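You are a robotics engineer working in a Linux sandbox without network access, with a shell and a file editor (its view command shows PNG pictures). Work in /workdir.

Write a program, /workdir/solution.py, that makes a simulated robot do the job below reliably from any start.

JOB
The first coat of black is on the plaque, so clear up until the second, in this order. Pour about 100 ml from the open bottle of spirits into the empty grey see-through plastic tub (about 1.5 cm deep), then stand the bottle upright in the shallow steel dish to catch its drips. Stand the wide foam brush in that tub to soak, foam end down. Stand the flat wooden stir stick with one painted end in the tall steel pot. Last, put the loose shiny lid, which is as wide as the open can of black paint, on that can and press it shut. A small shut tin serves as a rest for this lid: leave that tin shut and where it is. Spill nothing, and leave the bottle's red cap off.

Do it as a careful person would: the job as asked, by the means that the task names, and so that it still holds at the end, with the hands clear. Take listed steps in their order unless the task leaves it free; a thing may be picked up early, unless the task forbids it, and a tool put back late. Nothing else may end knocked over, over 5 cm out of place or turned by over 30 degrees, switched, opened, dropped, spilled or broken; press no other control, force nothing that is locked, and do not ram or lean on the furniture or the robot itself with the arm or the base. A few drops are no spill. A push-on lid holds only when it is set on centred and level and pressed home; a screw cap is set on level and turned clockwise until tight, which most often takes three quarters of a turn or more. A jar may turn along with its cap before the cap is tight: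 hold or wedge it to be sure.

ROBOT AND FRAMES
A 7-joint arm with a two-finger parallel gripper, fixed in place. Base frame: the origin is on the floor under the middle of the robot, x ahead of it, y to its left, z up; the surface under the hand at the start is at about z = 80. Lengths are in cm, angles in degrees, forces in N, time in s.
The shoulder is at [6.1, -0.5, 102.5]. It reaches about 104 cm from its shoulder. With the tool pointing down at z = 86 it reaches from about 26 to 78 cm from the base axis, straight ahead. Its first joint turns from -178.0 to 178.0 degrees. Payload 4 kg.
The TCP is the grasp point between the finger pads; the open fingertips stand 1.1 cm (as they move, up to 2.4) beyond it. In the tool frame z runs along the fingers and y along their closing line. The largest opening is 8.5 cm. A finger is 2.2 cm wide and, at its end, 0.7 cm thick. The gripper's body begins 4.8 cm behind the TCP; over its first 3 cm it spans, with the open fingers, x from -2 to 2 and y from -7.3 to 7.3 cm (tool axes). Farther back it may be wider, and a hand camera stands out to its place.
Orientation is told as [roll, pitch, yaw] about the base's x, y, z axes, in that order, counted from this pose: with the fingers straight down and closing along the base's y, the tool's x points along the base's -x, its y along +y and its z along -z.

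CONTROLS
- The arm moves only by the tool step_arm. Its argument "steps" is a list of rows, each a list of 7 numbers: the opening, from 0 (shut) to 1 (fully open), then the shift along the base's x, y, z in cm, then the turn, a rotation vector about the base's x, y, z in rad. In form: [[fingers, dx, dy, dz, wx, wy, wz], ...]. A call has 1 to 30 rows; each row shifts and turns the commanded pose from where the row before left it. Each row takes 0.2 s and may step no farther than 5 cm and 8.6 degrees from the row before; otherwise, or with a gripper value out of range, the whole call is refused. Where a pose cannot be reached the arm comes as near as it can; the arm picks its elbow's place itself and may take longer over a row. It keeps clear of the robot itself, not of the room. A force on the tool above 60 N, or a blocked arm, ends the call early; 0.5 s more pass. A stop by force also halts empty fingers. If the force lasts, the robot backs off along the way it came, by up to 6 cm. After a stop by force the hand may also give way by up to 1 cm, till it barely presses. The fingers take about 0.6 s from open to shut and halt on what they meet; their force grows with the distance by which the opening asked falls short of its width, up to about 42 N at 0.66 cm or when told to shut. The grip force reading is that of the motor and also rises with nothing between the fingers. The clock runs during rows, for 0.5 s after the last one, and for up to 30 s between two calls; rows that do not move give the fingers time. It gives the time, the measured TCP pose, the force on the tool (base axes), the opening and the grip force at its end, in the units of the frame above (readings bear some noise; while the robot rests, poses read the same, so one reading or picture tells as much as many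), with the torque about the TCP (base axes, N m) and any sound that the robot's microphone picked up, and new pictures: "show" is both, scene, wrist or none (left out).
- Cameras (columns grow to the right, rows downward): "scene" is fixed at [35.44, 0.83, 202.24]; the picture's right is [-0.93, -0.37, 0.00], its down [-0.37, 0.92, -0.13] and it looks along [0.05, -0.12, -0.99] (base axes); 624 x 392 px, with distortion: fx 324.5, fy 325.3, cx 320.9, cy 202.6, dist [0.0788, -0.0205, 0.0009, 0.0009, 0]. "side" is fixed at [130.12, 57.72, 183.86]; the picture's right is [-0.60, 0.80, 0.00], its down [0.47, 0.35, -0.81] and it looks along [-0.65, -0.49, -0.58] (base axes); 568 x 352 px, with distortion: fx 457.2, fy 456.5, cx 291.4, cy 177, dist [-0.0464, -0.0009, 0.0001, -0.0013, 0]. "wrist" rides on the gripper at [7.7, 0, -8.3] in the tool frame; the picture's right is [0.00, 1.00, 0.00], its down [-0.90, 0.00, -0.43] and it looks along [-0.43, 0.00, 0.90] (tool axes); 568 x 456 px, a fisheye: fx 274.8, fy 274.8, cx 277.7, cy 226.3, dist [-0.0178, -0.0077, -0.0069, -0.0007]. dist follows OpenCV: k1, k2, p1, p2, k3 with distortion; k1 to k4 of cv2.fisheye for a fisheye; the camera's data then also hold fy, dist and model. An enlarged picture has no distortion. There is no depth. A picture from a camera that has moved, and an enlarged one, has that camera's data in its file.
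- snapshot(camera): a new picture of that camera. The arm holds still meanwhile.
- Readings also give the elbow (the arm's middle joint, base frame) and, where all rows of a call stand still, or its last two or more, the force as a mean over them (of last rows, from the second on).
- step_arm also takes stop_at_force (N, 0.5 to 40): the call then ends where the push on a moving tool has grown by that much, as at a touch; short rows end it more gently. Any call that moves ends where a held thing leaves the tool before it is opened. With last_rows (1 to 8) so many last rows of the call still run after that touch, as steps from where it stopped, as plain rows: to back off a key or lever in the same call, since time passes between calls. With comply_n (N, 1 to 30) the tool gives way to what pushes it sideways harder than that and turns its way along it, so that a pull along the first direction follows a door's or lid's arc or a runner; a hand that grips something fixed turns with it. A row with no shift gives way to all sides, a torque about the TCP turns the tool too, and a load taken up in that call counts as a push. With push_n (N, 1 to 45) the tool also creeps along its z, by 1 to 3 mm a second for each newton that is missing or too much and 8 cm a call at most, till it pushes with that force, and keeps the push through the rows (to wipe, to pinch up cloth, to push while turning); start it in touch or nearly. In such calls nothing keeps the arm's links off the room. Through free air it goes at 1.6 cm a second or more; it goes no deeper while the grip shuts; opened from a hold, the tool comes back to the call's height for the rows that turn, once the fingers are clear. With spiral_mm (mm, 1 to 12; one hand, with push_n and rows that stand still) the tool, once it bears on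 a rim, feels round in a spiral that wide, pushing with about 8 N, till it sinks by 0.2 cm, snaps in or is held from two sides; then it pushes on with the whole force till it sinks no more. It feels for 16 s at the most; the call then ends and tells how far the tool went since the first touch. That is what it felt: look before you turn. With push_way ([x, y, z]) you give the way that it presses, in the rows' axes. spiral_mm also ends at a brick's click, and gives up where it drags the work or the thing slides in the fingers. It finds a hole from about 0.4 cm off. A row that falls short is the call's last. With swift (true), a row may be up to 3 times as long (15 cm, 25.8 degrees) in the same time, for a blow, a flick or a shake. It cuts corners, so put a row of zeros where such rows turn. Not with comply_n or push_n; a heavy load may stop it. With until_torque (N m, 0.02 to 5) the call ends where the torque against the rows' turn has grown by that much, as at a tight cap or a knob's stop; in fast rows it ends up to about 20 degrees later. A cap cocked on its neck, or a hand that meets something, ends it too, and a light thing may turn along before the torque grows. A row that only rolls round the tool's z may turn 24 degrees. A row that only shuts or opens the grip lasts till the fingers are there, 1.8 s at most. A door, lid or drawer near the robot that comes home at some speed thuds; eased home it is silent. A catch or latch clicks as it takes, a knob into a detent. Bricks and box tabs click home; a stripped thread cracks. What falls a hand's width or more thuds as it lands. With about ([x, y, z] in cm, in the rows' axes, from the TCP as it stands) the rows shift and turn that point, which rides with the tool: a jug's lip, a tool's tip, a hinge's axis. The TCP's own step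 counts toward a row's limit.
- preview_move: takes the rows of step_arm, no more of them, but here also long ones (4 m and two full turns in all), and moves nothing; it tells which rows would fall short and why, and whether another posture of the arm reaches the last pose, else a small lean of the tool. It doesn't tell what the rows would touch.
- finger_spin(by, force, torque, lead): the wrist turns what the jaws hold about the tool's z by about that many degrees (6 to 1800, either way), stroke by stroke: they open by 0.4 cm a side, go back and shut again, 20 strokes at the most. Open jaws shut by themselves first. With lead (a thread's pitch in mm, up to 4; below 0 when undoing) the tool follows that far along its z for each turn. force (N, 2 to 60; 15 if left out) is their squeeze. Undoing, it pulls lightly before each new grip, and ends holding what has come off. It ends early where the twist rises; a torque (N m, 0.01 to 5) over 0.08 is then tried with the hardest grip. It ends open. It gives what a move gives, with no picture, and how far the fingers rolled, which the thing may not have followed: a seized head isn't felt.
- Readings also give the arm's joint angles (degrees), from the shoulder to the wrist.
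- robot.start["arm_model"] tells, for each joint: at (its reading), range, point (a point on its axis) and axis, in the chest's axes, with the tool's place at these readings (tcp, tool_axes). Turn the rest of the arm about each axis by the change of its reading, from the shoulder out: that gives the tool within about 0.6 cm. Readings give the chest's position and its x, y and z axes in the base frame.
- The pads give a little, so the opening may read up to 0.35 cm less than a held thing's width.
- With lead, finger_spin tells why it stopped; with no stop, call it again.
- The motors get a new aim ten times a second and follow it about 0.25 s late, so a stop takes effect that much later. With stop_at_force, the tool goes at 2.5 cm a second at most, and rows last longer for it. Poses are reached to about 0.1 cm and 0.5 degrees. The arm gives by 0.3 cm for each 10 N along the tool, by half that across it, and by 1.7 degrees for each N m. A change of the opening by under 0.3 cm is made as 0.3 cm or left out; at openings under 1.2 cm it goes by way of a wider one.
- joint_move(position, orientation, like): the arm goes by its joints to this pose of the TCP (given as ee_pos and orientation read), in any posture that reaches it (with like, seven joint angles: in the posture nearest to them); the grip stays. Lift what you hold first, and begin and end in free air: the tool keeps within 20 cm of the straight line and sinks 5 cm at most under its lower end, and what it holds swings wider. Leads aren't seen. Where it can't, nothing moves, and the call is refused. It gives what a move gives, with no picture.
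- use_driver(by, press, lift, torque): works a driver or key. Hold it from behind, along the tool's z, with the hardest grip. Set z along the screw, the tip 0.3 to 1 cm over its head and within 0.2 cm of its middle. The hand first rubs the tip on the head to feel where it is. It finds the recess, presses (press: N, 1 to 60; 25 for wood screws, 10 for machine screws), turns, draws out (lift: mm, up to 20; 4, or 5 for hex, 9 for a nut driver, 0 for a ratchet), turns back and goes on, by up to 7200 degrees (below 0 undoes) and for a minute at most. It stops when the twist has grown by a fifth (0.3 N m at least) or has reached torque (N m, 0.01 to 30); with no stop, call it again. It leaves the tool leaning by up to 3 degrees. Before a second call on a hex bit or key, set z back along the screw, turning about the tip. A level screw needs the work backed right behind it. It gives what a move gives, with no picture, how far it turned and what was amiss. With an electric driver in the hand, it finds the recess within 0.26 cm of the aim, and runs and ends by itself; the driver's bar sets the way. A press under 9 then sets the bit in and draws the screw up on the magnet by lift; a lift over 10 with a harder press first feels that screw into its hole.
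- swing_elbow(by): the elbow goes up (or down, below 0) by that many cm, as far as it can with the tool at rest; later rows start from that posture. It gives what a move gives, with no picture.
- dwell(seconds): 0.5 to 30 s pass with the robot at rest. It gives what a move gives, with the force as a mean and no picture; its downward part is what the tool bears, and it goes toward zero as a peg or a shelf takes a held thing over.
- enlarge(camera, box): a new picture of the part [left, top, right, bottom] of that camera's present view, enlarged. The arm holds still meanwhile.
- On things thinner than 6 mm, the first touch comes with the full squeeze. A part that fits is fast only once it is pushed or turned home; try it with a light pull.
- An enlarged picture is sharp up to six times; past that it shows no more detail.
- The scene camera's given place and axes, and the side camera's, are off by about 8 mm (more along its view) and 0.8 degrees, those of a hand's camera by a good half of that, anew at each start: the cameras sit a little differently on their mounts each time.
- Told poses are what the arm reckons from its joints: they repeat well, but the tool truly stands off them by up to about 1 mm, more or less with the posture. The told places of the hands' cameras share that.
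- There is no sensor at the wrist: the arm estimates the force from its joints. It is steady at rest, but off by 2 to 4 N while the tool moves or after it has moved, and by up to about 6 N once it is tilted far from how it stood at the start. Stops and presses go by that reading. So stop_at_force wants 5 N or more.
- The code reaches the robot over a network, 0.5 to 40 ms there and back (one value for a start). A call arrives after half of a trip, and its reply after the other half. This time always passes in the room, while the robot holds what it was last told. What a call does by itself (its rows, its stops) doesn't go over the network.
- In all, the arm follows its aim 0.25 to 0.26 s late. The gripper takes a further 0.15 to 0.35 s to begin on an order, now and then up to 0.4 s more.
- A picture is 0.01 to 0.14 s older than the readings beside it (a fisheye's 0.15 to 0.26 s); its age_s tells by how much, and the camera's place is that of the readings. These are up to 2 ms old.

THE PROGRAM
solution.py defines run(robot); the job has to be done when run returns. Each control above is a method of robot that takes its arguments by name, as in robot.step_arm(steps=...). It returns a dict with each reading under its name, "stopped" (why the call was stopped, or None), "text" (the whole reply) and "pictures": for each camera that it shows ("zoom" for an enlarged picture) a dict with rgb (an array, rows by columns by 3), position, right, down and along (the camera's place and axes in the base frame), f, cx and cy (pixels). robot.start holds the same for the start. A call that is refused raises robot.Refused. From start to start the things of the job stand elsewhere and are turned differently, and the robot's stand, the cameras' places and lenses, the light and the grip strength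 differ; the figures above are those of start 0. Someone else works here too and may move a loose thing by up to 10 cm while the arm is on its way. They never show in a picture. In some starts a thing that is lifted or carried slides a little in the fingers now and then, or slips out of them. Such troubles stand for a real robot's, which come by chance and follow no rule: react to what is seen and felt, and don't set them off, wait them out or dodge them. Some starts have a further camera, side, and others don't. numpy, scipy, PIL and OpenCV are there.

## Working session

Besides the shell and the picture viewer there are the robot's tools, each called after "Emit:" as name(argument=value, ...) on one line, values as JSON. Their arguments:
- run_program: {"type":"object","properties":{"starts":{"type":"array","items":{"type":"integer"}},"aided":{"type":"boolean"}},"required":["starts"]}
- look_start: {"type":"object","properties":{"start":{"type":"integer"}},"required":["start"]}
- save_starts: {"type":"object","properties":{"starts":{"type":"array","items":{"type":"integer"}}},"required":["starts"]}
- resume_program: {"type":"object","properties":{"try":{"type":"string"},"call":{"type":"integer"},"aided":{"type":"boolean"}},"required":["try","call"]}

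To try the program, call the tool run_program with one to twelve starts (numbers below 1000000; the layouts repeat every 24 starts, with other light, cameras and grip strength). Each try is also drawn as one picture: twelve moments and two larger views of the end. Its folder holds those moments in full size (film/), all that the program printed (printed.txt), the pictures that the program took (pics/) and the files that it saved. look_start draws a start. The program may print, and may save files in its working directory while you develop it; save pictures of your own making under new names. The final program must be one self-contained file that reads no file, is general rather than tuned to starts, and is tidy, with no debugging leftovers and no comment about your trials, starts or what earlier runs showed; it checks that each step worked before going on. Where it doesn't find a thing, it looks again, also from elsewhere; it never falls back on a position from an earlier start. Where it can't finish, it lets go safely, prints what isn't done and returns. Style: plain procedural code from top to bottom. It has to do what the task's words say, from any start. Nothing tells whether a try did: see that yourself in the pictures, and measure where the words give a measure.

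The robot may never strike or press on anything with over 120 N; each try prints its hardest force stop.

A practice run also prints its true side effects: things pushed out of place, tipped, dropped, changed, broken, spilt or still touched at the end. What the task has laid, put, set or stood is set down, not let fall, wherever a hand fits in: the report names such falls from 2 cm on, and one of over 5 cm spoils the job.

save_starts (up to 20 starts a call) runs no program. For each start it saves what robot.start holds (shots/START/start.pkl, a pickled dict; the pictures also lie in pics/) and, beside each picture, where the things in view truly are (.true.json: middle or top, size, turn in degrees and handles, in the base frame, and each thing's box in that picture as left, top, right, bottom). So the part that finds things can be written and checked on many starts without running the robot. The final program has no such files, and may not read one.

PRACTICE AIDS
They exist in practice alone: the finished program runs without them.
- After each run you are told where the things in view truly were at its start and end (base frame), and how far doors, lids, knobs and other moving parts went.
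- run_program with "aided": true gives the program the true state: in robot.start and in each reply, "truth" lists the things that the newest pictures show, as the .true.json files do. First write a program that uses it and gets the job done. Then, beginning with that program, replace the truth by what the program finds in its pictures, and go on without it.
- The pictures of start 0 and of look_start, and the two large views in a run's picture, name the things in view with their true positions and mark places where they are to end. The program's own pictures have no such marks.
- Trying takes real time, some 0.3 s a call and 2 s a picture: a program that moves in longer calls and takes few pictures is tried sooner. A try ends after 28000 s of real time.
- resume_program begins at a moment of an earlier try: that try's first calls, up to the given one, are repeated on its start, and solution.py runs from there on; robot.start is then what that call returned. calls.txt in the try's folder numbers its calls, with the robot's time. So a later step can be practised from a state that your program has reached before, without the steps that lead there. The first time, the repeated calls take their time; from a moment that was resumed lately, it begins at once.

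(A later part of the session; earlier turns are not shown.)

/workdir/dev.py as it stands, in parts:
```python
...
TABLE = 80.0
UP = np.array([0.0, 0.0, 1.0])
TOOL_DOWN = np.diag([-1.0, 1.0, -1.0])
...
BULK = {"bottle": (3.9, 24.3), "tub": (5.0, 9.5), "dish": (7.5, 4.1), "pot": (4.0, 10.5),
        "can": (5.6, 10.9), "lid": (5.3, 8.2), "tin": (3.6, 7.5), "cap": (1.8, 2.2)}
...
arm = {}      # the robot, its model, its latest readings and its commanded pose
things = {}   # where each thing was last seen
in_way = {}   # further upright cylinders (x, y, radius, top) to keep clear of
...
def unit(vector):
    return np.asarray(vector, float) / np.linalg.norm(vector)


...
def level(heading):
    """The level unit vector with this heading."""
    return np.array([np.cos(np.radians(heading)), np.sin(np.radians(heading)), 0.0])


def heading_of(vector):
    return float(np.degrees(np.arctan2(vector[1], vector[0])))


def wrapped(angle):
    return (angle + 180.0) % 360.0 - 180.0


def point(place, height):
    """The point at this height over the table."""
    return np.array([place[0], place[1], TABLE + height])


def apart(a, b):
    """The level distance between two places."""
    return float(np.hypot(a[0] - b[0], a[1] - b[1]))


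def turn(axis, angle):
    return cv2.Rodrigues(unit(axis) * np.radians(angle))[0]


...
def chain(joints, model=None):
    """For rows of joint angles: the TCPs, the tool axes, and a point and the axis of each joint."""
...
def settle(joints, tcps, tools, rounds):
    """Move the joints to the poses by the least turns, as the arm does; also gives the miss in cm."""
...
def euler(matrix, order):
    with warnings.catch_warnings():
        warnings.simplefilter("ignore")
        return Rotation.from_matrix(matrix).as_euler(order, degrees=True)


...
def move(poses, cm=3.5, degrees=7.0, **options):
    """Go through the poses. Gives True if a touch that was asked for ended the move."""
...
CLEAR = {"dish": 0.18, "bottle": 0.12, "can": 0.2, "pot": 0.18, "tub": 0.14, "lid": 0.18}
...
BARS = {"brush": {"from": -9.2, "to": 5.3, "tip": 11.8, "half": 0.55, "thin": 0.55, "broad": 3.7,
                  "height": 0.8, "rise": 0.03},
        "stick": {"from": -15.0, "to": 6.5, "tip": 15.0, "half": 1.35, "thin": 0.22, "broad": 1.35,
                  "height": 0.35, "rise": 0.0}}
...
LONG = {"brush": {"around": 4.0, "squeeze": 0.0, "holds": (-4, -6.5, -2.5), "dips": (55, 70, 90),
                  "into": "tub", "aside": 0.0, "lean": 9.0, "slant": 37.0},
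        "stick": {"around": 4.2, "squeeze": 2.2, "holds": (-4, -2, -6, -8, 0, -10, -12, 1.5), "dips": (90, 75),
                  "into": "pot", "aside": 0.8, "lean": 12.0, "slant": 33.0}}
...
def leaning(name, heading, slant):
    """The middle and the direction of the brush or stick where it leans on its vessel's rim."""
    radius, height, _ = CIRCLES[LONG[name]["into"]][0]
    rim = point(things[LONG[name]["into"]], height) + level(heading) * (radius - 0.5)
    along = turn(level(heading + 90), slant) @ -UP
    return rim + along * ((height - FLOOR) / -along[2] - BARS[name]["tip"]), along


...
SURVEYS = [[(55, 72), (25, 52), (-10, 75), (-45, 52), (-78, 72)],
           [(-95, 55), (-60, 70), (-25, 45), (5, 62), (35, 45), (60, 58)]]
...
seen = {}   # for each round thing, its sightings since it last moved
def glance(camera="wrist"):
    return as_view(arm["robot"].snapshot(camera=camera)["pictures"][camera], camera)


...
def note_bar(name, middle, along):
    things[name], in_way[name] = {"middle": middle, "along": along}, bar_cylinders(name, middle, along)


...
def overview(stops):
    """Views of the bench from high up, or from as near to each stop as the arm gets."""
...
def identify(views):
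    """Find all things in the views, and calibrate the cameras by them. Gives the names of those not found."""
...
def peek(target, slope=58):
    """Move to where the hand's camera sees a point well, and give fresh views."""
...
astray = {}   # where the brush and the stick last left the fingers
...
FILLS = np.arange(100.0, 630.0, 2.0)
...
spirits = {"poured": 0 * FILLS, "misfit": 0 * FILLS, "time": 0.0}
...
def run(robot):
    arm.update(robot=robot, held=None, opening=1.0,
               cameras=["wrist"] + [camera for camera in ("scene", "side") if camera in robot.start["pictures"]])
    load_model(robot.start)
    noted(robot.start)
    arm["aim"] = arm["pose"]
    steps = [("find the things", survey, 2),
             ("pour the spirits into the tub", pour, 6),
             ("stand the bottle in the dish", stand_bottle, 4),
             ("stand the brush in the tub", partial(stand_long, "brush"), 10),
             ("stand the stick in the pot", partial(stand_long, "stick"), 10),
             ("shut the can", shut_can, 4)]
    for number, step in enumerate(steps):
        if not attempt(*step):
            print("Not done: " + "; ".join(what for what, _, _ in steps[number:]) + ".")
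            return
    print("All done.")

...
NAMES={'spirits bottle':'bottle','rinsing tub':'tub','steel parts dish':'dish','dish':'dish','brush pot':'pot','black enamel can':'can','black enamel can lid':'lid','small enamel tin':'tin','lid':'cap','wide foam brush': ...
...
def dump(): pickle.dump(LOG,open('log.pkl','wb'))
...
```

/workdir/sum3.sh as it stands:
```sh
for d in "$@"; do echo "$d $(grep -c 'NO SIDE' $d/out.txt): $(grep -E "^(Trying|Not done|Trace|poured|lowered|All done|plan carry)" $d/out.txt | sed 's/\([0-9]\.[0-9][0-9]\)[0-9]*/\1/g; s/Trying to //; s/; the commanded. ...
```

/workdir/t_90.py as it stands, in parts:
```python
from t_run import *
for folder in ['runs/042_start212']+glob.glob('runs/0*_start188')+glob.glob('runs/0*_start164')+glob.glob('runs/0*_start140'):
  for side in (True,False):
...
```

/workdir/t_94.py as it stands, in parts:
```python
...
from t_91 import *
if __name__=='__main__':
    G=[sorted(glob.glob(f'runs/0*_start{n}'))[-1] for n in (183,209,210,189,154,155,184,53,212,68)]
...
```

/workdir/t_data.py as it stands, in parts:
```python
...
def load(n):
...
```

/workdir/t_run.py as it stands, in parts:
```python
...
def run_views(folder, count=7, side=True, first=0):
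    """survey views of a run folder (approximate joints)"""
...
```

```bash
cd /workdir && sh sum3.sh runs/048*; grep -v "^  pour" runs/048_start1053/out.txt | cut -c1-220 | tail -n +3 | head -90
```

```text
runs/048_start1004 0: poured 92 fill 318 line 1.90|lowered brush 0.42|lowered stick 0.39|All done.|
runs/048_start1018 0: poured 95 fill 340 line 1.50|poured 98 fill 324 line 1.78|lowered brush 0.42|lowered stick 0.29|All done.|
runs/048_start1019 0: poured 91 fill 256 line 2.03|lowered brush 0.44|lowered stick 0.36|All done.|
runs/048_start1021 1: poured 90 fill 280 line 1.62|poured 99 fill 273 line 1.86|lowered brush 0.39|lowered stick 0.39|All done.|
runs/048_start1028 1: poured 90 fill 348 line 1.77|BACK|BACK|lowered brush 0.36|lowered stick 0.47|All done.|
runs/048_start1034 1: poured 92 fill 332 line 1.68|BACK|lowered brush 0.35|BACK|lowered stick 0.44|All done.|
runs/048_start1049 0: poured 91 fill 288 line 1.71|lowered brush 0.2|lowered stick 0.33|All done.|
runs/048_start1053 1: poured 89 fill 306 line 1.82|BACK|stand the brush in the tub:  row 7: the held thing left the tool|stand the brush in the tub:  row 6: the held thing left the tool|stand the brush in the tub:  row 6: the held thing left the tool|lowered brush 0.34|stand the stick in the pot:  row 5: the held thing left the tool|lowered stick 0.43|All done.|
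runs/048_start1056 0: poured 90 fill 290 line 1.79|lowered brush 0.49|lowered stick 0.45|All done.|
runs/048_start1062 1: poured 91 fill 321 line 1.94|lowered brush 0.49|lowered stick 0.31|All done.|
runs/048_start1068 1: poured 92 fill 234 line 1.84|lowered brush 0.38|lowered stick 0.29|All done.|
runs/048_start1071 0: poured 90 fill 327 line 1.75|lowered brush 0.49|lowered stick 0.39|All done.|
{'dish': array([38.41, 38.51]), 'bottle': array([65.02, 36.97]), 'can': array([81.7 , 12.08]), 'pot': array([ 38.07, -45.72]), 'tub': array([61.06, 17.07]), 'lid': array([43.14, -4.78]), 'cap': array([54.4, 50. ]), 'tin'
done find the things 31.2
plan look from nearby 2.8 idx 10 0.1s
peeked [64.98 36.95 92.15]
plan take the bottle 3.5 idx 5 3.8s
confirm bottle (1.4, 2, array([0.24, 0.03]))
confirm bottle (1.4, 2, array([0.2 , 0.15]))
  hold 0.47 [0.08 0.15 8.43 1.25]
plan pour 2.8 idx 24 1.4s
  hold 0.49 [0.08 0.13 8.43 1.2 ]
confirm tub (1.2, 1, array([ 0.01, -0.08]))
  hold 0.38 [0.06 0.1  8.43 1.  ]
  hold 0.37 [0.06 0.1  8.43 0.99]
  hold 0.36 [0.07 0.09 8.42 1.07]
  hold 0.36 [0.07 0.1  8.42 1.02]
  hold 0.34 [0.07 0.1  8.42 1.04]
  hold 0.36 [0.06 0.09 8.42 0.95]
  hold 0.34 [-0.39  0.11  8.76  1.31]
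plan look from nearby 2.7 idx 2 0.3s
peeked [61.1  17.03 84.75]
poured 89 fill 306 line 1.8224744426898976
done pour the spirits into the tub 161.3
plan stand the bottle in the dish 2.3 idx 29 0.3s
plan look from nearby 2.9 idx 12 0.2s
peeked [38.45 38.49 82.05]
plan carry it back 0.4 idx 0 0.1s
  hold 0.54 [-0.49  0.11  8.99  3.17]
confirm dish None
plan rise 0.3 idx 2 0.0s
bottle stands 1.4456701143621549 [-0.13  0.26]
done stand the bottle in the dish 198.5
plan take the brush 11.0 idx 8 11.8s
Trying to stand the brush in the tub: a move ended early (stopped in row 7: the held thing left the tool; the commanded pose is now the measured one).
plan look from nearby 2.5 idx 90 0.1s
peeked [59.36 -6.69 90.  ]
leans brush 0.11 [66.23 18.66 90.47] [-0.48 -0.17 -0.86] [61.11 16.94] 4
rests brush 0.64 [0.04 0.64 0.65] [58.53 -8.1  80.79] [0.5  0.87 0.03] [61.1  16.94] 10
plan take the brush 10.5 idx 8 11.6s
Trying to stand the brush in the tub: a move ended early (stopped in row 6: the held thing left the tool; the commanded pose is now the measured one).
plan rise 0.1 idx 2 0.0s
plan look from nearby 2.5 idx 90 0.1s
peeked [58.6  -8.04 90.  ]
leans brush 0.09 [65.49 19.68 89.89] [-0.56 -0.33 -0.76] [61.09 16.93] 4
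rests brush 0.57 [0.04 0.57 0.57] [58.07 -9.11 80.79] [0.48 0.87 0.03] [61.1  16.91] 10
plan take the brush 10.3 idx 8 11.8s
Trying to stand the brush in the tub: a move ended early (stopped in row 6: the held thing left the tool; the commanded pose is now the measured one).
plan rise 0.1 idx 2 0.0s
plan look from nearby 2.5 idx 90 0.1s
peeked [58.14 -9.21 90.  ]
leans brush 0.12 [66.18 17.12 90.98] [-0.43 -0.02 -0.9 ] [61.07 16.88] 4
rests brush 0.65 [0.04 0.65 0.66] [57.55 -9.88 80.77] [0.48 0.88 0.03] [61.07 16.88] 10
plan take the brush 10.3 idx 8 11.8s
in hand brush 1 [0.55 0.62] [ 5.28 -0.01  3.86] [0.95 0.   0.31] [ 5.32 -0.09  3.54] [0.95 0.   0.32] [array([ 4.97, -0.01,  3.77]), array([12.9 , -0.02,  6.3 ])]
plan stand the brush 8.3 idx 103 1.0s
in hand brush 2 [0.81 0.81] [ 5.28 -0.01  3.86] [0.95 0.   0.31] [5.32 0.   3.82] [ 0.94 -0.    0.33] [array([ 5.17, -0.06,  3.67]), array([13.08,  0.01,  6.24])]
lowered brush 0.34
plan rise 0.3 idx 2 0.0s
plan look from nearby 2.8 idx 58 0.1s
peeked [61.5 18.7 90. ]
leans brush 0.87 [61.95 21.32 90.01] [-0.07 -0.5  -0.86] [61.07 16.87] 4
done stand the brush in the tub 582.2
plan take the stick 8.5 idx 8 11.3s
Trying to stand the stick in the pot: a move ended early (stopped in row 5: the held thing left the tool; the commanded pose is now the measured one).
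plan rise 0.1 idx 2 0.0s
plan look from nearby 2.8 idx 148 0.1s
peeked [51.09 18.08 90.  ]
leans stick 0.02 [ 42.61 -45.39  93.87] [-0.45 -0.14 -0.88] [ 37.91 -45.83] 4
rests stick 0.73 [0.05 0.73 0.73] [50.69 18.5  80.35] [-0.01 -1.   -0.  ] [ 37.92 -45.84] 10
plan take the stick 8.6 idx 8 9.5s
in hand stick 1 [1. 1.] [ 5.97 -0.03  2.  ] [1. 0. 0.] [6.04 0.02 2.03] [1.   0.   0.01] [array([6.12, 0.01, 2.24])]
plan stand the stick 5.8 idx 27 1.0s
in hand stick 2 [0.53 0.6 ] [ 5.97 -0.03  2.  ] [1. 0. 0.] [ 5.84 -0.01  2.39] [1.   0.   0.03] [array([ 6.06, -0.05,  2.49])]
lowered stick 0.43
plan rise 0.5 idx 2 0.0s
plan look from nearby 2.8 idx 102 0.1s
peeked [ 41.72 -44.99  90.  ]
leans stick 0.66 [ 42.79 -45.48  93.09] [-0.53 -0.05 -0.85] [ 37.92 -45.85] 4
done stand the stick in the pot 745.4
plan take the lid 5.6 idx 45 1.5s
plan lay the lid on the can 1.5 idx 27 0.3s
lid in hand [array([-0.07,  0.14])]
confirm can (1.3, 1, array([0.09, 0.22]))
plan rise 0.1 idx 2 0.0s
plan press the lid 1.0 idx 17 0.1s
can at press [0. 0.]
press 19 snap [ 0.17  0.04 -0.08] [-5.3, -0.1, 17.8]
done shut the can 812.4
All done.
```

```bash
cd /workdir && grep -h "in hand brush" runs/048_start1004/out.txt runs/048_start1028/out.txt | cut -c1-260; cat src/d_lid.py; sed -n '/^def ways_up/,/^def /p;/^def begin/,/^def /p;/^def renewed/,/^def /p' src/b_arm.py
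```

```text
in hand brush 1 [0.75 0.78] [ 3.32 -0.04  1.86] [ 0.96 -0.    0.26] [3.36 0.01 2.04] [ 0.96 -0.01  0.28] [array([ 3.09, -0.04,  2.11]), array([11.25,  0.01,  3.92])]
in hand brush 3 [0.53 0.66] [ 3.32 -0.04  1.86] [ 0.96 -0.    0.26] [3.32 0.   2.03] [ 0.96 -0.    0.28] [array([3.09, 0.09, 2.14]), array([11.18,  0.04,  3.91])]
in hand brush 1 [0.74 0.73] [ 2.93 -0.01  3.  ] [ 0.95 -0.    0.31] [3.07 0.03 2.47] [ 0.95 -0.    0.32] [array([2.9 , 0.03, 2.03]), array([11.04,  0.11,  3.91])]
in hand brush 2 [0.64 0.63] [ 2.93 -0.01  3.  ] [ 0.95 -0.    0.31] [ 2.99 -0.04  2.48] [0.95 0.   0.31] [array([2.85, 0.04, 1.96]), array([11.02,  0.  ,  3.8 ])]


# ---------------------------------------------------------------- ways to handle the lid

LID_RADIUS = 5.15
LID_REST = 7.85         # the height of the lid's middle on the tin
LID_HALF = 0.35         # half its thickness
CAN_TOP, CAN_SEAT = 10.9, 10.5   # the heights of the can's lip and of the seat within it
LID_BITE = 1.15         # how far the fingertips reach over the lid's edge
LID_GAP = 2.6           # how wide the fingers open to take it
LID_LOOSE = 2.0         # and to let it go


def lid_load(held):
    return np.array([(*(held + 3.2 * np.array([np.cos(a), 0, np.sin(a)])), 2.3) for a in np.radians(range(0, 360, 60))])


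def lid_grips(*_):
    options, beyond = [], LID_RADIUS - LID_BITE + finger_reach(2 * LID_HALF)
    for offset in range(-165, 166, 10):
        for roll in (-90, 90):
            axes = aimed(bearing(things["lid"]) + offset, 0, roll)
            hold = backed((point(things["lid"], LID_REST), axes), beyond)
            ready = backed(hold, 4)
            above, lifted = shifted(ready, 10 * UP), shifted(hold, 6 * UP)
            options.append({"hold": hold, "ready": ready, "lifted": lifted, "held": np.array([0, 0, beyond]), "legs": [
                leg([above] + line(above, ready), SHUT_FINGERS),
                leg(line(ready, hold) + line(hold, lifted), SHUT_FINGERS, ["lid", "tin"])]})
    return options


def lid_sets(start, held):
    """Options to set the lid's far edge on the can's seat and to let its near edge slide off the lower finger.

    The opened hand tips down, so that the finger is a ramp and does not drag the lid away. It nudges
    the lid up to the far lip, draws back, and pushes the near edge off the lip.
    """
    options, balls = [], np.vstack([SHUT_FINGERS, lid_load(held)])
    for heading in bearing(things["can"]) + np.arange(-90, 91, 15):
        ahead, roll, over = level(heading), -90 * np.sign(start[1][2, 1]), aimed(heading, 14)[:, 0]
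        axes, tipping = aimed(heading, 14, roll), turn(level(heading + 90), 26)
        far_edge = point(things["can"], CAN_SEAT + 0.1) + (LID_RADIUS - 0.45) * ahead
        middle = far_edge - LID_RADIUS * axes[:, 2] + LID_HALF * over
        laid, near_edge = (middle - axes @ held, axes), middle - LID_RADIUS * axes[:, 2] - LID_LOOSE / 2 * over
        tipped = near_edge + tipping @ (laid[0] - near_edge), tipping @ axes
        tip = tipping @ (finger_reach(LID_LOOSE) * axes[:, 2] - LID_LOOSE / 2 * over)
        pushed = point(things["can"], CAN_TOP + 0.7) - (LID_RADIUS - 0.3) * ahead - tip, tipped[1]
        freeing = [tipped, shifted(tipped, 0.8 * ahead), shifted(tipped, 0.3 * UP - 3 * ahead),
                   shifted(pushed, -2 * ahead), pushed, backed(pushed, 3)]
        above, level_axes = shifted(laid, 2.5 * UP), aimed(heading, 0, roll)
        beside = point(things["can"], CAN_TOP + 5) - 11 * ahead - level_axes @ held, level_axes
        options += [{"laid": laid, "above": above, "freeing": freeing, "cost": rise / 20, "legs": [
            leg(carried(start, beside, rise), balls, ["lid", "tin"]),
            leg(line(beside, above), balls, ["lid", "can"]),
            leg(line(laid, tipped) + freeing[1:], SHUT_FINGERS, ["lid", "can"])]} for rise in (1, 11, 21)]
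    return options


def lid_presses(sweep, *_):
    """Options to set the shut fingertips on the middle of the lid.

    With sweep they first circle in on its edge, to push it off the can's lip wherever it rests on that.
    """
    options = []
    for dip in (90, 70, 55, 40):
        for offset in range(-90, 91, 30):
            axes = aimed(bearing(things["can"]) + offset, dip)
            touch = point(things["can"], CAN_SEAT + 2 * LID_HALF) - lowest_corner(axes, 0), axes
            circling = [shifted(touch, 0.08 * UP + max(9 - angle / 200, LID_RADIUS + 0.4) * level(angle))
                        for angle in range(0, 1081, 15)]
            way = [shifted(circling[0], 3 * UP), *circling, shifted(circling[-1], 3 * UP)] if sweep else []
            above = shifted(touch, 12 * UP)
            options.append({"touch": touch, "above": above, "way": way, "cost": abs(dip - 70) / 20, "legs": [
                leg([above], SHUT_FINGERS),
                leg(line(above, touch) + way[1:26:2], SHUT_FINGERS, ["can", "lid"])]})
    return options
def begin(option, balls=OPEN_FINGERS):
    """Take the first pose of a planned option, in the planned posture."""
    tcp, tool = option["legs"][0]["poses"][0]
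    travel(settle(option["posture"][None], tcp[None], tool[None], 6)[0][0], balls)


def renewed(option, stage, held=None):
def renewed(option, stage, held=None):
    """The same option of a stage, for where the things are now known to be."""
    return {**option, **stage(option["start"], held)[option["index"]]}


def pause(seconds):
def ways_up(start, _, touching=(), balls=OPEN_FINGERS):
    """Options to bring the empty hand up and away from where it has worked."""
    return [{"cost": back / 20 + (14 - rise) / 8,
             "legs": [leg(line(start, shifted(backed(start, back), rise * UP)), balls, touching)]}
            for back in (0, 4) for rise in (6, 10, 14)]


def carried(start, end, rise):
```

```bash
cd /workdir && wc -l fake.py t_plan.py t_8[0-6].py t_7[0-6].py t_6[0-8].py; cat fake.py; for f in t_8[0-6].py t_7[0-6].py t_6[0-8].py t_5[0-2].py t_4[0-2].py; do grep -l "fake" $f; done; cat src/x_dev.py | head -80
```

```text
    9 fake.py
   18 t_plan.py
   16 t_80.py
    9 t_81.py
   34 t_82.py
   42 t_83.py
   22 t_84.py
   17 t_85.py
   18 t_86.py
   32 t_70.py
   11 t_71.py
   13 t_72.py
   16 t_73.py
   19 t_74.py
    6 t_75.py
   11 t_76.py
   26 t_60.py
   12 t_61.py
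    6 t_62.py
    5 t_63.py
   19 t_64.py
   15 t_65.py
    9 t_66.py
   20 t_67.py
   11 t_68.py
  416 total
# a stand-in robot that replays survey pictures, to shake out plain errors
from t_data import *
import traceback
n=int(sys.argv[1]); M,P,T=load(n); A=views_of(M)
V=[v for v in A if v['tag'].startswith('survey') and (v['camera']=='wrist' or v['tag']=='survey4')]+[v for v in A if v['camera']=='side']
arm['held']=None; t0=time.time()
print(identify(V),time.time()-t0); print(things); print(in_way); print(P)
t0=time.time(); refresh(V[-3:]); print('refresh',time.time()-t0)
t0=time.time(); print(sight('stick',V[-3:]),things['stick'],time.time()-t0)

import pickle, sys, time, json, os
LOG=[]; TR={}
NAMES={'spirits bottle':'bottle','rinsing tub':'tub','steel parts dish':'dish','dish':'dish','brush pot':'pot','black enamel can':'can','black enamel can lid':'lid','small enamel tin':'tin','lid':'cap','wide foam brush':'brush','stir stick':'stick','turntable tray':'turntable'}
STD={'time_s','ee_pos','orientation','contact_force','ft_torque','finger_gap','gripper_force','joint angles','elbow','chest position','chest axes','truth','pictures','text','stopped','mean force',"joints allow a turn about the tool's z of"}
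def eat(r):
    for t in r.get('truth') or []:
        TR[t['name']]=t
def truth_things(tr=None):
    for n,t in (tr or TR).items():
        k=NAMES.get(n)
        if k is None: continue
        c=np.array(t.get('centre') or t['top'],float)
        if k in('brush','stick'): things[k]={'middle':c[:2],'heading':t['yaw']}
        elif k=='turntable': in_way['clutter']=[(c[0],c[1],13,87)]
        else: things[k]=c[:2]
    if 'lid' in things and 'tin' not in things: things['tin']=things['lid']
class Spy:
    def __init__(s,robot): s.r=robot; s.start=robot.start; s.Refused=robot.Refused; s.n=0; eat(robot.start)
    def __getattr__(s,name):
        def f(**kw):
            try: r=getattr(s.r,name)(**kw)
            except s.Refused as e: CALLS.write(f'REFUSED {name} {str(kw)[:400]} {e}\n'); raise
            s.n+=1; eat(r)
            LOG.append((s.n,name,kw,{k:v for k,v in r.items() if k!='pictures'}))
            if 'ee_pos' in r:
                ex={k[:90]:str(v)[:120] for k,v in r.items() if k not in STD}
                CALLS.write(f"{s.n} {name} t={r['time_s']} p={r['ee_pos']} o={r['orientation']} F={r.get('mean force',r['contact_force'])} gap={r['finger_gap']} g={r['gripper_force']} q={[round(x) for x in r['joint angles']]} {r['stopped'] or ''} {ex or ''}\n")
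            return r
        return f
def dev_start(robot):
    global CALLS
    sys.stdout=open('out.txt','w',buffering=1); CALLS=open('spy.txt','w',buffering=1)
    np.set_printoptions(suppress=True,precision=2,linewidth=160)
    if 'arm_model' not in robot.start: robot.start['arm_model']=pickle.load(open('/workdir/shots/0/start.pkl','rb'))['arm_model']
    return Spy(robot)
def dev_setup(robot):
    robot=dev_start(robot); arm['robot']=robot; load_model(robot.start); noted(robot.start); arm['aim']=arm['pose']; arm['opening']=1.0 if robot.start['gripper_force']<5 and robot.start['finger_gap']>.5 else 0.0
    return robot
def dump(): pickle.dump(LOG,open('log.pkl','wb'))
def brief(tag=''):
    r=arm['reply']; print(tag,r['time_s'],r['ee_pos'],'F',r.get('mean force',r['contact_force']),'T',r['ft_torque'],'gap',r['finger_gap'],r['gripper_force'],r['stopped'] or '',{k:v for k,v in r.items() if k not in STD} or '')
def dproject(c,P):
    d=np.asarray(P,float)-c['position']; x,y,z=d@c['right'],d@c['down'],d@c['along']
    x,y=x/z,y/z; r2=x*x+y*y; k=c.get('dist')
    if c.get('model')=='fisheye':
        r=np.sqrt(r2)+1e-9; t=np.arctan(r); s=t*(1+k[0]*t**2+k[1]*t**4+k[2]*t**6+k[3]*t**8)/r; x,y=x*s,y*s
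    elif k is not None:
        s=1+k[0]*r2+k[1]*r2**2+k[4]*r2**3; x,y=x*s+2*k[2]*x*y+k[3]*(r2+2*x*x),y*s+k[2]*(r2+2*y*y)+2*k[3]*x*y
    return np.stack([c['cx']+c['f']*x,c['cy']+c.get('fy',c['f'])*y],-1)
def snap(c='wrist'): return arm['robot'].snapshot(camera=c)['pictures'][c]
FIX={}
def dzoom(name,P,half):
    if name=='wrist': c=snap()
    else:
        if name not in FIX: FIX[name]=snap(name)
        c=FIX[name]
    u,v=dproject(c,P); h=half*c['f']/np.linalg.norm(np.array(P)-c['position']); H,W=c['rgb'].shape[:2]
    try: return arm['robot'].enlarge(camera=name,box=[int(max(0,u-h)),int(max(0,v-h*.7)),int(min(W,u+h)),int(min(H,v+h*.7))])['pictures']['zoom']
    except arm['robot'].Refused as e: print('zoom refused',e)
def offline(n):
    import glob
    s=pickle.load(open(f'/workdir/shots/{n}/start.pkl','rb')); tr={}
    for m in (n,n+24,n-24):
        for f in glob.glob(f'/workdir/shots/{m}/pics/*true.json'):
            for t in json.load(open(f))['things']: tr.setdefault(t['name'],t)
    things.clear(); in_way.clear(); load_model(s); noted(s); arm['aim']=arm['pose']; truth_things(tr)
    if 'lid' not in things: things['lid']=things['tin']=np.array([26.9,-26.9])
    return s,tr
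def loadpic(f):
    f=f.replace('.png',''); c=json.load(open(f+'.json'))
    for k in('position','right','down','along','dist'):
        if k in c: c[k]=np.array(c[k],float)
    c['rgb']=np.ascontiguousarray(cv2.imread(f+'.png')[:,:,::-1]); return c
def circ(c,r,h,n=90):
    a=np.linspace(0,2*np.pi,n,endpoint=False); return np.stack([c[0]+r*np.cos(a),c[1]+r*np.sin(a),np.full(n,TABLE+h)],-1)
def draw(c,sets,sc=2,proj=None):
    im=cv2.resize(np.ascontiguousarray(c['rgb'][:,:,::-1]),None,fx=sc,fy=sc,interpolation=cv2.INTER_CUBIC)
    cols=[(0,0,255),(0,255,0),(255,0,0),(0,255,255),(255,0,255),(255,255,0)]
    for i,P in enumerate(sets):
```

```bash
cd /workdir && cat src/d_bottle.py; sed -n '/^def weigh_in/,/^def run_out/p' src/f_2steps.py
```

```text
# ---------------------------------------------------------------- ways to handle the bottle

BOTTLE_GRIP = 8.5       # how high on the bottle the fingers take it
BOTTLE_DIP = 12.0
CARRY = 12.5            # how high the bottle's foot is carried
# By tilt: the height of the bottle's mouth over the table, and how far it stays short of the tub's middle.
POUR_TILTS = [0, 30, 50, 65, 78, 90, 110]
POUR_HEIGHTS = [36.8, 32.0, 25.5, 20.0, 15.5, 13.6, 12.6]
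POUR_SHORT = [12.0, 6.0, 3.0, 1.8, 1.5, 1.2, 1.2]


def bottle_load(grip):
    """Balls that cover the bottle when it is held this high."""
    return np.array([(*(aimed(0, BOTTLE_DIP).T @ UP * (height - grip)), radius) for height, radius
                     in ((3.0, 4.3), (6.5, 4.2), (10.5, 4.2), (14.5, 4.0), (19, 2.8), (23, 1.9))])


def bottle_grips(*_):
    options = []
    for offset in range(-105, 106, 15):
        hold = point(things["bottle"], BOTTLE_GRIP), aimed(bearing(things["bottle"]) + offset, BOTTLE_DIP)
        ready = shifted(backed(hold, 11), 2 * UP)
        above = shifted(ready, 10 * UP)
        lifted = shifted(hold, CARRY * UP)
        options.append({"hold": hold, "ready": ready, "lifted": lifted, "held": BOTTLE_GRIP, "legs": [
            leg([above] + line(above, ready), OPEN_FINGERS),
            leg(line(ready, hold) + line(hold, lifted), OPEN_FINGERS, ["bottle", "dish"])]})
    return options


def pour_pose(heading, side, grip, tilt):
    """The pose that tilts the bottle to one side of the heading, with its mouth over the tub."""
    tilted = turn(level(heading), -side * tilt)
    mouth = (point(things["tub"], np.interp(tilt, POUR_TILTS, POUR_HEIGHTS))
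             - level(heading + 90 * side) * np.interp(tilt, POUR_TILTS, POUR_SHORT))
    return mouth - tilted @ UP * (BULK["bottle"][1] - grip), tilted @ aimed(heading, BOTTLE_DIP)


def pours(start, grip):
    options, balls = [], np.vstack([OPEN_FINGERS, bottle_load(grip)])
    for heading in bearing(things["tub"]) + np.arange(-105, 106, 15):
        for side in (-1, 1):
            tilting = [pour_pose(heading, side, grip, tilt) for tilt in range(0, 101, 10)]
            options += [{"heading": heading, "side": side, "cost": rise / 10,
                         "legs": [leg(carried(start, tilting[0], rise), balls, ["bottle"]),
                                  leg(tilting[1:] + tilting[-2::-1], balls, ["bottle", "tub"])]}
                        for rise in (0, 7)]
    return options


def bottle_stands(start, grip):
    options, balls = [], np.vstack([OPEN_FINGERS, bottle_load(grip)])
    for offset in range(-150, 151, 15):
        stood = point(things["dish"], 0.4 + grip), aimed(bearing(things["dish"]) + offset, BOTTLE_DIP)
        above, clear = (point(stood[0], CARRY + grip), stood[1]), backed(stood, 8)
        options += [{"stood": stood, "above": above, "cost": rise / 10, "legs": [
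            leg(carried(start, above, rise), balls, ["bottle"]),
            leg(line(above, stood) + line(stood, clear), OPEN_FINGERS, ["bottle", "dish"])]} for rise in (0, 7)]
    return options
def weigh_in(errors):
    """Count a reading against the fills, by its error for each in units of its noise."""
    spirits["misfit"] += 3 * np.log1p(errors ** 2 / 5)


def bottle_tilt():
    return float(np.degrees(np.arccos(arm["pose"][1][2] @ aimed(0, BOTTLE_DIP)[2])))


def excess(tilt):
    """For each fill, the ml that stand over the lip at this tilt."""
    return (FILLS - spirits["poured"] - np.interp(tilt, KEPT_TILTS, KEPT)).clip(0)


def run_on(tilt, time):
    """Reckon what runs out at this tilt up to this time."""
    spirits["poured"] = spirits["poured"] + excess(tilt) * (1 - np.exp((spirits["time"] - time) / RUN_OUT_TIME))
    spirits["time"] = time


def measure_bottle(view):
    """See how high the fingers are on the bottle. Gives how far it has slid since this was last seen."""
    check_hold()
    held = arm["held"]
    last, height = held["pose"], grip_height(view, held["pose"])
    if height is None or height > BOTTLE_GRIP + 4.5:
        put_back()
        raise Trouble("the bottle has slid far in the fingers")
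    held.update(pose=height, load=bottle_load(height))
    return height - last


def take_bottle():
    option = approach("bottle", [bottle_grips, pours, bottle_stands, ways_up], 8.5)
    go_to(option["ready"])
    for distance in (7.0, 4.5):
        move([backed(option["hold"], distance)], cm=1.2)
        confirm("bottle", [option["ready"]])
    move([option["hold"]], cm=1.2)
    seen["bottle"] = []
    grasp("bottle", option, (6.95, 6.63, 6.31, 6.0), 7.2, bottle_load(BOTTLE_GRIP))
    if measure_bottle(glance()) > 1.5:
        put_back()
        raise Trouble("the bottle slid in the fingers as it was lifted")


def run_out(pose_at, amount):
```

```bash
cd /workdir && cat > t_95.py <<'E'
from t_run import *
L={}
for d in glob.glob('shots/*'):
    n=int(d.split('/')[1])%24
    for f in glob.glob(d+'/pics/*.true.json'):
        for t in json.load(open(f))['things']:
            L.setdefault(n,{})[t['name']]=t
names=collections.Counter(k for n in L for k in L[n]) if (collections:=__import__('collections')) else 0
print(names)
out={}
for n in sorted(L):
    T=L[n]; lid=T.get('black enamel can lid') or T.get('small enamel tin')
    o=np.array(lid['centre'][:2]); yaw=lid['yaw']+90; R=turn(UP,-yaw)[:2,:2]
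    row={'o':o,'yaw':yaw}
    s=f'{n:2d} robot {R@-o} {yaw:4.0f} '
    for k,t in T.items():
        if k in NAMES and NAMES[k] not in row:
            c=np.array(t.get('centre') or t['top'])[:2]; row[NAMES[k]]=(R@(c-o),wrapped(t['yaw']-yaw) if 'yaw' in t else 0)
    for k in ('bottle','tub','dish','brush','stick','pot','can'):
        s+=f"{k[:3]} {row[k][0][0]:3.0f} {row[k][0][1]:3.0f}"+(f" {row[k][1]:4.0f}" if k in BARS else '')+'|'
    print(s,[(k,np.round(row[k][0])) for k in('cap','turntable') if k in row]); out[n]=row
pickle.dump(out,open('layouts.pkl','wb'))
E
python3 t_95.py; sed -n '/^def travel/,$p' src/b_arm.py
```

```text
Counter({'spirits bottle': 23, 'rinsing tub': 23, 'dish': 23, 'wide foam brush': 23, 'stir stick': 23, 'brush pot': 23, 'black enamel can': 23, 'black enamel can lid': 23, 'small enamel tin': 23, 'wide foam brush head': 22, 'steel parts dish': 19, 'lid': 11, 'turntable tray': 7, 'painting turntable': 3})
 0 robot [-38.  25.]    0 bot  21  53|tub  17  29|dis  -8  40|bru  23  -3 -114|sti   8  23  -90|pot -10 -24|can  42  11| [('cap', array([12., 55.]))]
 2 robot [-38.  -5.]    0 bot  22  48|tub  26  12|dis  -4  31|bru  15  -5   57|sti  10  24   79|pot  -6 -17|can  47   2| [('turntable', array([ 20., -39.]))]
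 3 robot [-42.99   0.  ]  -45 bot  16  37|tub  20  24|dis -10  38|bru  17   1   49|sti   8  23  -90|pot -14 -18|can  41   5| [('cap', array([12., 55.]))]
 4 robot [-38.04   0.  ]  -45 bot  23  49|tub  24  23|dis -10  46|bru  17   4   67|sti   7  30  -91|pot  -9 -27|can  37   7| [('cap', array([12., 55.]))]
 5 robot [-37.97   5.02]  -45 bot  24  29|tub  22  16|dis -11  53|bru  11  -9 -121|sti   8  23  -90|pot  -0 -26|can  47   1| []
 6 robot [-37.97   9.97]  -45 bot  21  33|tub  17  21|dis   1  53|bru  16 -12   74|sti   8  11 -175|pot  -4 -17|can  49   7| [('turntable', array([ 20., -39.]))]
 7 robot [-37.97   5.02]  -45 bot  17  42|tub  21  26|dis  -9  43|bru  14 -18 -123|sti   9  16  -89|pot -12 -14|can  35   2| [('cap', array([12., 55.]))]
 8 robot [-38.04   0.  ]  -45 bot  19  40|tub  21  23|dis -12  44|bru  17  -3 -118|sti   8  23  -90|pot  -7 -17|can  49  14| [('cap', array([12., 55.]))]
 9 robot [-37.97   5.02]  -45 bot  25  28|tub  23  12|dis  -8  32|bru  21  -7   78|sti  10  26   97|pot -13 -20|can  37   6| [('turntable', array([ 20., -39.]))]
10 robot [-38.   5.]    0 bot  21  44|tub  29  25|dis -12  54|bru  21  -3  -20|sti  11  23  103|pot  -3 -34|can  38   6| [('turntable', array([ 20., -39.]))]
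11 robot [-37.97   5.02]  -45 bot  18  39|tub  22  16|dis -12  39|bru  13  -7 -124|sti   8  23  -90|pot -13 -14|can  46   3| []
12 robot [-42.99  10.04]  -45 bot   8  46|tub  28  26|dis  -9  22|bru  11  -8 -129|sti  11  21  109|pot   2 -32|can  44   8| []
13 robot [-42.99   4.95]  -45 bot  15  46|tub  27  23|dis  -8  41|bru  22  -1  -76|sti   8  23  -90|pot   4 -19|can  38   3| [('turntable', array([ 20., -39.]))]
14 robot [-42.99   4.95]  -45 bot  23  41|tub  27  26|dis -12  59|bru  17  -1 -161|sti  11  24 -106|pot  -7 -15|can  43   5| []
15 robot [-42.99   0.  ]  -45 bot  21  53|tub  17  34|dis -13  56|bru  14   5  144|sti   7  18  -16|pot   2 -38|can  47   5| []
16 robot [-42.99   0.  ]  -45 bot  13  47|tub  21  21|dis  -4  25|bru  21   4  170|sti   8  23  -90|pot -14 -25|can  45   2| [('cap', array([12., 55.]))]
17 robot [-42.99  10.04]  -45 bot  18  46|tub  18  22|dis  -3  48|bru  27   3 -124|sti   8  23  -90|pot -15 -17|can  47  10| []
18 robot [-38.  10.]    0 bot  10  46|tub  17  12|dis -11  23|bru  16 -15 -114|sti   8  23  -90|pot -13 -17|can  34  -1| [('cap', array([12., 55.]))]
19 robot [-37.97   5.02]  -45 bot  21  34|tub  17  12|dis  -4  46|bru  11 -13  -36|sti   8  23  -90|pot  -6 -24|can  48  10| [('cap', array([12., 55.]))]
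20 robot [-38.  10.]    0 bot  24  31|tub  24  11|dis  -4  44|bru  18 -15  -41|sti  15  32   88|pot  -7 -30|can  38   8| [('cap', array([12., 55.])), ('turntable', array([ 20., -39.]))]
21 robot [-43.   5.]    0 bot  22  42|tub  18  22|dis  -4  43|bru  16  -2   60|sti   8  23  -90|pot  -5 -41|can  39  17| [('cap', array([12., 55.]))]
22 robot [-38.04   0.  ]  -45 bot  21  47|tub  22  26|dis  -5  55|bru  30   5  -34|sti  12  29   93|pot  -8 -29|can  49  12| []
23 robot [-37.97   9.97]  -45 bot  22  48|tub  22  21|dis  -2  57|bru  18  -1   62|sti  12  23   81|pot   5 -20|can  38  19| [('cap', array([12., 55.])), ('turntable', array([ 20., -39.]))]
def travel(goal, balls=OPEN_FINGERS):
    """Go to a posture in steps short enough to keep to the planned route."""
    start = arm["joints"]
    for mark in posture_route(goal, balls):
        done, stride = 0.0, 1 / (int((np.abs(mark - start) * [1, 1, 1, 1, 1, 1, 0.4]).max() / 55) + 1)
        while done < 0.999:
            shares = [min(1.0, done + factor * stride) for factor in (1, 1.4, 0.6, 1.9, 0.3, 2.5)]
            done = next((share for share in shares if joint_step(start + share * (mark - start))), None)
            if done is None:
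                raise NoWay("the arm refuses a change of posture")
        start = mark


def begin(option, balls=OPEN_FINGERS):
    """Take the first pose of a planned option, in the planned posture."""
    tcp, tool = option["legs"][0]["poses"][0]
    travel(settle(option["posture"][None], tcp[None], tool[None], 6)[0][0], balls)


def renewed(option, stage, held=None):
    """The same option of a stage, for where the things are now known to be."""
    return {**option, **stage(option["start"], held)[option["index"]]}


def pause(seconds):
    """Rest, and give the mean force on the tool."""
    return np.array(noted(arm["robot"].dwell(seconds=seconds))["mean force"])


def ways_up(start, _, touching=(), balls=OPEN_FINGERS):
    """Options to bring the empty hand up and away from where it has worked."""
    return [{"cost": back / 20 + (14 - rise) / 8,
             "legs": [leg(line(start, shifted(backed(start, back), rise * UP)), balls, touching)]}
            for back in (0, 4) for rise in (6, 10, 14)]


def carried(start, end, rise):
    """Poses that carry a thing round to the end, this much above the higher of the two."""
    height = max(start[0][2], end[0][2]) + rise - TABLE
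    raised, over = (point(start[0], height), start[1]), (point(end[0], height), end[1])
    return line(start, raised) + arc(raised, over) + line(over, end)
```

```bash
cd /workdir && cat > t_96.py <<'E'
# kinematic stand-in: whole job on made-up layouts, no vision
from t_run import *
import dev, sys, io, contextlib, traceback, os
from multiprocessing import Pool
if not os.path.exists('boards.pkl'):
    identify(run_views('runs/042_start212')); pickle.dump(np.array(in_way['boards'])-[38,-10,0,0],open('boards.pkl','wb'))
BO=pickle.load(open('boards.pkl','rb'))
STARTS=[pickle.load(open(f'shots/{n}/start.pkl','rb')) for n in (0,3,6,9,12,15,18,21)]
a=np.arctan2(.4305,.9026); C=np.array([[0,1,0],[-np.cos(a),0,-np.sin(a)],[-np.sin(a),0,np.cos(a)]])
class Fake:
    class Refused(Exception): pass
    def __init__(s,start): s.start=start; s.q=np.array(start['joint angles'],float); s.width=0; s.gap=8.5; s.t=0; s.cmd=None
    def reply(s,**k):
        tcp,tool=(p[0] for p in chain(s.q[None])[:2])
        return {'joint angles':s.q,'ee_pos':tcp,'orientation':euler(tool@TOOL_DOWN,'xyz'),'stopped':None,'finger_gap':s.gap,'gripper_force':20,'time_s':s.t,'mean force':[0,0,0],'contact_force':[0,0,0],'heard':'snap'}
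    def step_arm(s,steps,**k):
        p,R=s.cmd or tuple(x[0] for x in chain(s.q[None])[:2])
        for r in steps:
            p=p+r[1:4]; R=cv2.Rodrigues(np.array(r[4:],float))[0]@R
            s.q=settle(s.q[None],p[None],R[None],5)[0][0]
            s.q[[1,3,5]]=s.q.clip(*arm['range'].T)[[1,3,5]]
            s.gap=max(r[0]*8.5,s.width); s.t+=.2
            if r[0]*8.5>s.width+.3: s.width=0
        s.cmd=p,R; return s.reply()
    def joint_move(s,position,like,orientation): s.q=np.array(like); s.cmd=None; s.t+=2; return s.reply()
    def dwell(s,seconds): return s.reply()
    def snapshot(s,camera):
        tcp,tool=arm['pose']; A=C@tool.T
        return {'pictures':{camera:dict(s.start['pictures']['wrist'],right=A[0],down=A[1],along=A[2])}}
def seg_gap(p,m,al,lo,hi): 
    s=np.clip((p-m)@al,lo,hi); return np.linalg.norm(p-m-s*al)
def layout(seed,wide=0):
    g=np.random.default_rng(seed); U=lambda x0,x1,y0,y1: np.array([g.uniform(x0-wide,x1+wide),g.uniform(y0-wide,y1+wide)])
    while 1:
        P={'bottle':U(7,26,27,54),'tub':U(16,30,10,35),'dish':U(-13,2,21,60),'pot':U(-15,6,-42,-12),'can':U(33,50,-2,20),'lid':np.zeros(2),'cap':np.array([12,55.])}
        B={'brush':(U(10,30,-19,6),g.uniform(-180,180)),'stick':(U(6,15,11,33),g.uniform(-180,180)) if g.random()<.6 else (np.array([8,23.]),-90.)}
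        rad={k:BULK[k][0] for k in P}; rad['turntable']=13.2; Q=dict(P,turntable=np.array([20,-39.]))
        ok=all(apart(Q[i],Q[j])>rad[i]+rad[j]+(2.5 if 'cap' not in(i,j) else .5) for i in Q for j in Q if i<j)
        for k,(m,y) in B.items():
            al=level(y)[:2]; b=BARS[k]
            ok=ok and all(seg_gap(Q[i],m,al,b['from'],b['tip'])>rad[i]+b['half']+1 and seg_gap(Q[i],m,al,b['to']+2,b['tip']-2)>rad[i]+b['broad']+.5 for i in Q)
        m,y=B['brush']; ok=ok and all(seg_gap(m+s*level(y)[:2],B['stick'][0],level(B['stick'][1])[:2],-15,15)>(3 if s<5 else 5.5) for s in range(-9,12,2))
        ok=ok and all(apart(m+s*level(y)[:2],c)>c[2] for c in BO for s in (-9,-4,0))
        if ok: break
    rob=np.array([g.choice([-38,-43]),g.choice([-5,0,5,10,10,5,0,25])]); yaw=g.choice([0,-45]) if rob[1] in(0,5,10) else 0
    R=turn(UP,yaw)[:2,:2]; f=lambda p:R@(p-rob)
    T={k:f(p) for k,p in P.items()}; T['tin']=T['lid']
    return T,{k:(point(f(m),BARS[k]['height']),unit(level(y+yaw)+BARS[k]['rise']*UP)) for k,(m,y) in B.items()},[(*f(c[:2]),*c[2:]) for c in BO],[(*f(np.array([20,-39.])),13.7,TABLE+7.6)]
REAL={k:getattr(dev,k) for k in ('grasp','plan','release')}
def job(seed,wide=0,verbose=False):
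    cv2.setNumThreads(1)
    T,B,boards,tt=layout(seed,wide); robot=Fake(STARTS[seed%8]); log=[]
    things.clear(); in_way.clear(); seen.clear(); astray.clear(); spirits.update(poured=0*FILLS,misfit=0*FILLS)
    def survey():
        overview(SURVEYS[0]); things.update(T); seen.update({k:[] for k in CLEAR}); in_way.update(boards=boards,turntable=tt)
        for k in B: note_bar(k,*B[k])
    def grasp(name,option,sq,width,load): robot.width=width; REAL['grasp'](name,option,sq,width,load)
    def plan(st,what,*a,**k):
        t=time.process_time(); r=REAL['plan'](st,what,*a,**k); log.append((what,r['total'],time.process_time()-t)); return r
    def release(gap):
        h=arm['held']
        if h['name'] in BARS:
            tcp,tool=arm['pose']; m,al=tcp+tool@h['pose']['middle'],tool@h['pose']['along']; robot.left=m,al
        REAL['release'](gap)
    def stands(name,placed=False):
        m,al=robot.left
        with suppress(NoWay): peek(point(m,10))
        if placed: note_bar(name,*leaning(name,heading_of(-al),LONG[name]['slant']))
        else: note_bar(name,point(m,BARS[name]['height']),level(heading_of(al))); print('laid',name)
        return placed
    def lower(pose,beyond,force=5): move([pose]); return 0
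    def run_out(pose_at,amount):
        move([pose_at(arm['held']['pose'],t) for t in range(0,96,5)],cm=1.5,degrees=3); spirits['poured']=0*FILLS+95
    def locate(name,views): 
        return True
    for k,v in dict(survey=survey,grasp=grasp,plan=plan,release=release,stands=stands,lower=lower,run_out=run_out,look=lambda c=None:[dev.glance()],refresh=lambda v:0,sighted=locate,locate=locate,confirm=lambda *a:0,
        measure_bottle=lambda v:0,measure_hold=lambda n,v:0,measure_lid=lambda v:0,liquid_line=lambda *a:None,enlarged=lambda v,*a:v,pinned=lambda v,n,p,r:(p,[]),evidence=lambda s:2).items(): setattr(dev,k,v)
    buf=io.StringIO()
    with contextlib.redirect_stdout(sys.stdout if verbose else buf):
        try: dev.run(robot)
        except Exception: print('CRASH',traceback.format_exc()[-600:])
    L=[l for l in buf.getvalue().split('\n') if l.startswith(('Trying','Not done','CRASH','laid','  File','Key','Type','Value','Index'))]
    worst=max((l for l in log if l[0].startswith('take')),key=lambda l:l[1],default=None)
    return f"{seed} {'OK ' if 'All done' in buf.getvalue() else 'BAD'} cpu{sum(l[2] for l in log):.0f} "+' '.join(f'{w.split()[-1]}{c:.0f}' for w,c,_ in log if w.startswith('take'))+' '+' | '.join(dict.fromkeys(L))[:500]
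def job2(a): return job(*a)
if __name__=='__main__':
    a,b,w=map(int,sys.argv[1:4])
    for o in Pool(2).imap(job2,[(s,w) for s in range(a,b)]): print(o,flush=True)
E
export OMP_NUM_THREADS=1 OPENBLAS_NUM_THREADS=1; timeout 550 python3 t_96.py 0 12 0
```

```text
(no output)
```

```bash
cd /workdir && export OMP_NUM_THREADS=1 OPENBLAS_NUM_THREADS=1; timeout 100 python3 -X faulthandler -c "
import faulthandler; faulthandler.dump_traceback_later(60,exit=True)
from t_96 import *
print(BO)
print(layout(0))
print(job(0,0,True))
" 2>&1 | tail -30
```

```text
[[ 42.8   48.3   14.    84.  ]
 [ 35.3  -20.1    6.86  84.  ]
 [ 33.2  -26.7    4.67  84.  ]
 [ 32.3   57.6    4.21  84.  ]
 [ 32.6   38.4    3.8   84.  ]
 [ 34.7  -31.2    2.84  84.  ]]
({'bottle': array([ 60.37, -24.89]), 'tub': array([ 46.4, -45.4]), 'dish': array([48.8 ,  3.74]), 'pot': array([  5.69, -53.12]), 'can': array([ 65.38, -51.32]), 'lid': array([ 23.33, -37.48]), 'cap': array([70.71, -7.07]), 'tin': array([ 23.33, -37.48])}, {'brush': (array([ 42.96, -59.74,  80.8 ]), array([0.99, 0.16, 0.03])), 'stick': (array([ 45.25, -26.87,  80.35]), array([-0.71, -0.71,  0.  ]))}, [(np.float64(87.75195154525055), np.float64(-33.587572106361), np.float64(14.0), np.float64(84.0)), (np.float64(34.082546853191594), np.float64(-76.65037508062174), np.float64(6.863961030678928), np.float64(84.0)), (np.float64(27.930717856868625), np.float64(-79.8323555959612), np.float64(4.667733196834941), np.float64(84.0)), (np.float64(86.90342340782668), np.float64(-19.586857838867363), np.float64(4.210795063055894), np.float64(84.0)), (np.float64(73.53910524340094), np.float64(-33.375440072005034), np.float64(3.8), np.float64(84.0)), (np.float64(25.80939751330898), np.float64(-84.0749962830805), np.float64(2.843074902771996), np.float64(84.0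))], [(np.float64(9.899494936611672), np.float64(-79.19595949289332), 13.7, 87.6)])
done find the things 12
poured 95 fill 364 line None
done pour the spirits into the tub 45.20000000000015
bottle stands 2 [0. 0.]
done stand the bottle in the dish 54.600000000000286
lowered brush -0.0
done stand the brush in the tub 87.60000000000052
lowered stick -0.0
done stand the stick in the pot 115.20000000000077
can at press [0. 0.]
press 19 snap [ 0. -0.  0.] [0, 0, 0]
done shut the can 156.19999999999933
All done.
0 BAD cpu23 bottle4 brush8 stick6 lid9 
```

```bash
cd /workdir && export OMP_NUM_THREADS=1 OPENBLAS_NUM_THREADS=1; pkill -f t_96.py; nohup python3 t_96.py 0 160 0 > t96.txt 2>&1 &
sleep 560; cat /workdir/t96.txt | cut -c1-260
```

```text
0 OK  cpu22 bottle4 brush8 stick6 lid9 
1 OK  cpu32 bottle3 brush8 stick5 lid6 
2 OK  cpu24 bottle5 brush10 stick8 lid6 
3 OK  cpu26 bottle3 brush7 stick7 lid7 
4 OK  cpu25 bottle4 brush10 stick8 lid7 
5 OK  cpu27 bottle6 brush8 stick8 lid7 
6 OK  cpu32 bottle3 brush8 stick7 lid7 
7 OK  cpu32 bottle4 brush5 brush9 stick20 lid9 laid brush
8 OK  cpu29 bottle5 brush9 stick7 lid7 
9 OK  cpu27 bottle4 brush7 stick10 lid7 
10 OK  cpu34 bottle6 brush9 stick9 lid11 
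11 OK  cpu18 bottle7 brush12 stick7 lid6 
12 OK  cpu22 bottle3 brush9 stick7 lid11 
13 OK  cpu33 bottle11 brush4 brush7 stick13 lid7 laid brush
14 OK  cpu28 bottle3 brush14 stick6 lid7 
15 BAD cpu27 bottle7 brush12 stick10 Trying to shut the can: no clear way to take the lid. | Not done: shut the can.
16 OK  cpu27 bottle5 brush9 stick10 lid7 
17 OK  cpu31 bottle6 brush9 stick7 lid8 
18 OK  cpu21 bottle4 brush9 stick7 lid7 
19 OK  cpu25 bottle3 brush8 stick6 lid6 
20 OK  cpu25 bottle7 brush7 stick14 lid9 
21 OK  cpu27 bottle3 brush11 stick8 lid9 
22 OK  cpu20 bottle5 brush7 stick7 lid8 
23 OK  cpu23 bottle4 brush9 stick12 lid7 
24 OK  cpu37 bottle5 brush11 stick8 lid7 
25 OK  cpu28 bottle3 brush6 stick6 lid7 
26 OK  cpu25 bottle4 brush7 stick6 lid7 
27 OK  cpu19 bottle5 brush12 stick8 lid7 
28 OK  cpu23 bottle6 brush9 stick7 lid6 
29 OK  cpu25 bottle6 brush8 stick7 lid6 
30 OK  cpu28 bottle4 brush10 stick9 lid14 
31 OK  cpu20 bottle4 brush10 stick12 lid7 
32 OK  cpu21 bottle7 brush10 stick13 lid7 
33 BAD cpu0  Trying to pour the spirits into the tub: no clear way to take the bottle. | Not done: pour the spirits into the tub; stand the bottle in the dish; stand the brush in the tub; stand the stick in the pot; shut the can.
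34 OK  cpu21 bottle6 brush7 stick7 lid9 
```

```bash
sleep 575; wc -l /workdir/t96.txt
```

```text
72 /workdir/t96.txt
```

```bash
sleep 575; wc -l /workdir/t96.txt
```

```text
113 /workdir/t96.txt
```

```bash
sleep 575; wc -l /workdir/t96.txt
```

```text
146 /workdir/t96.txt
```

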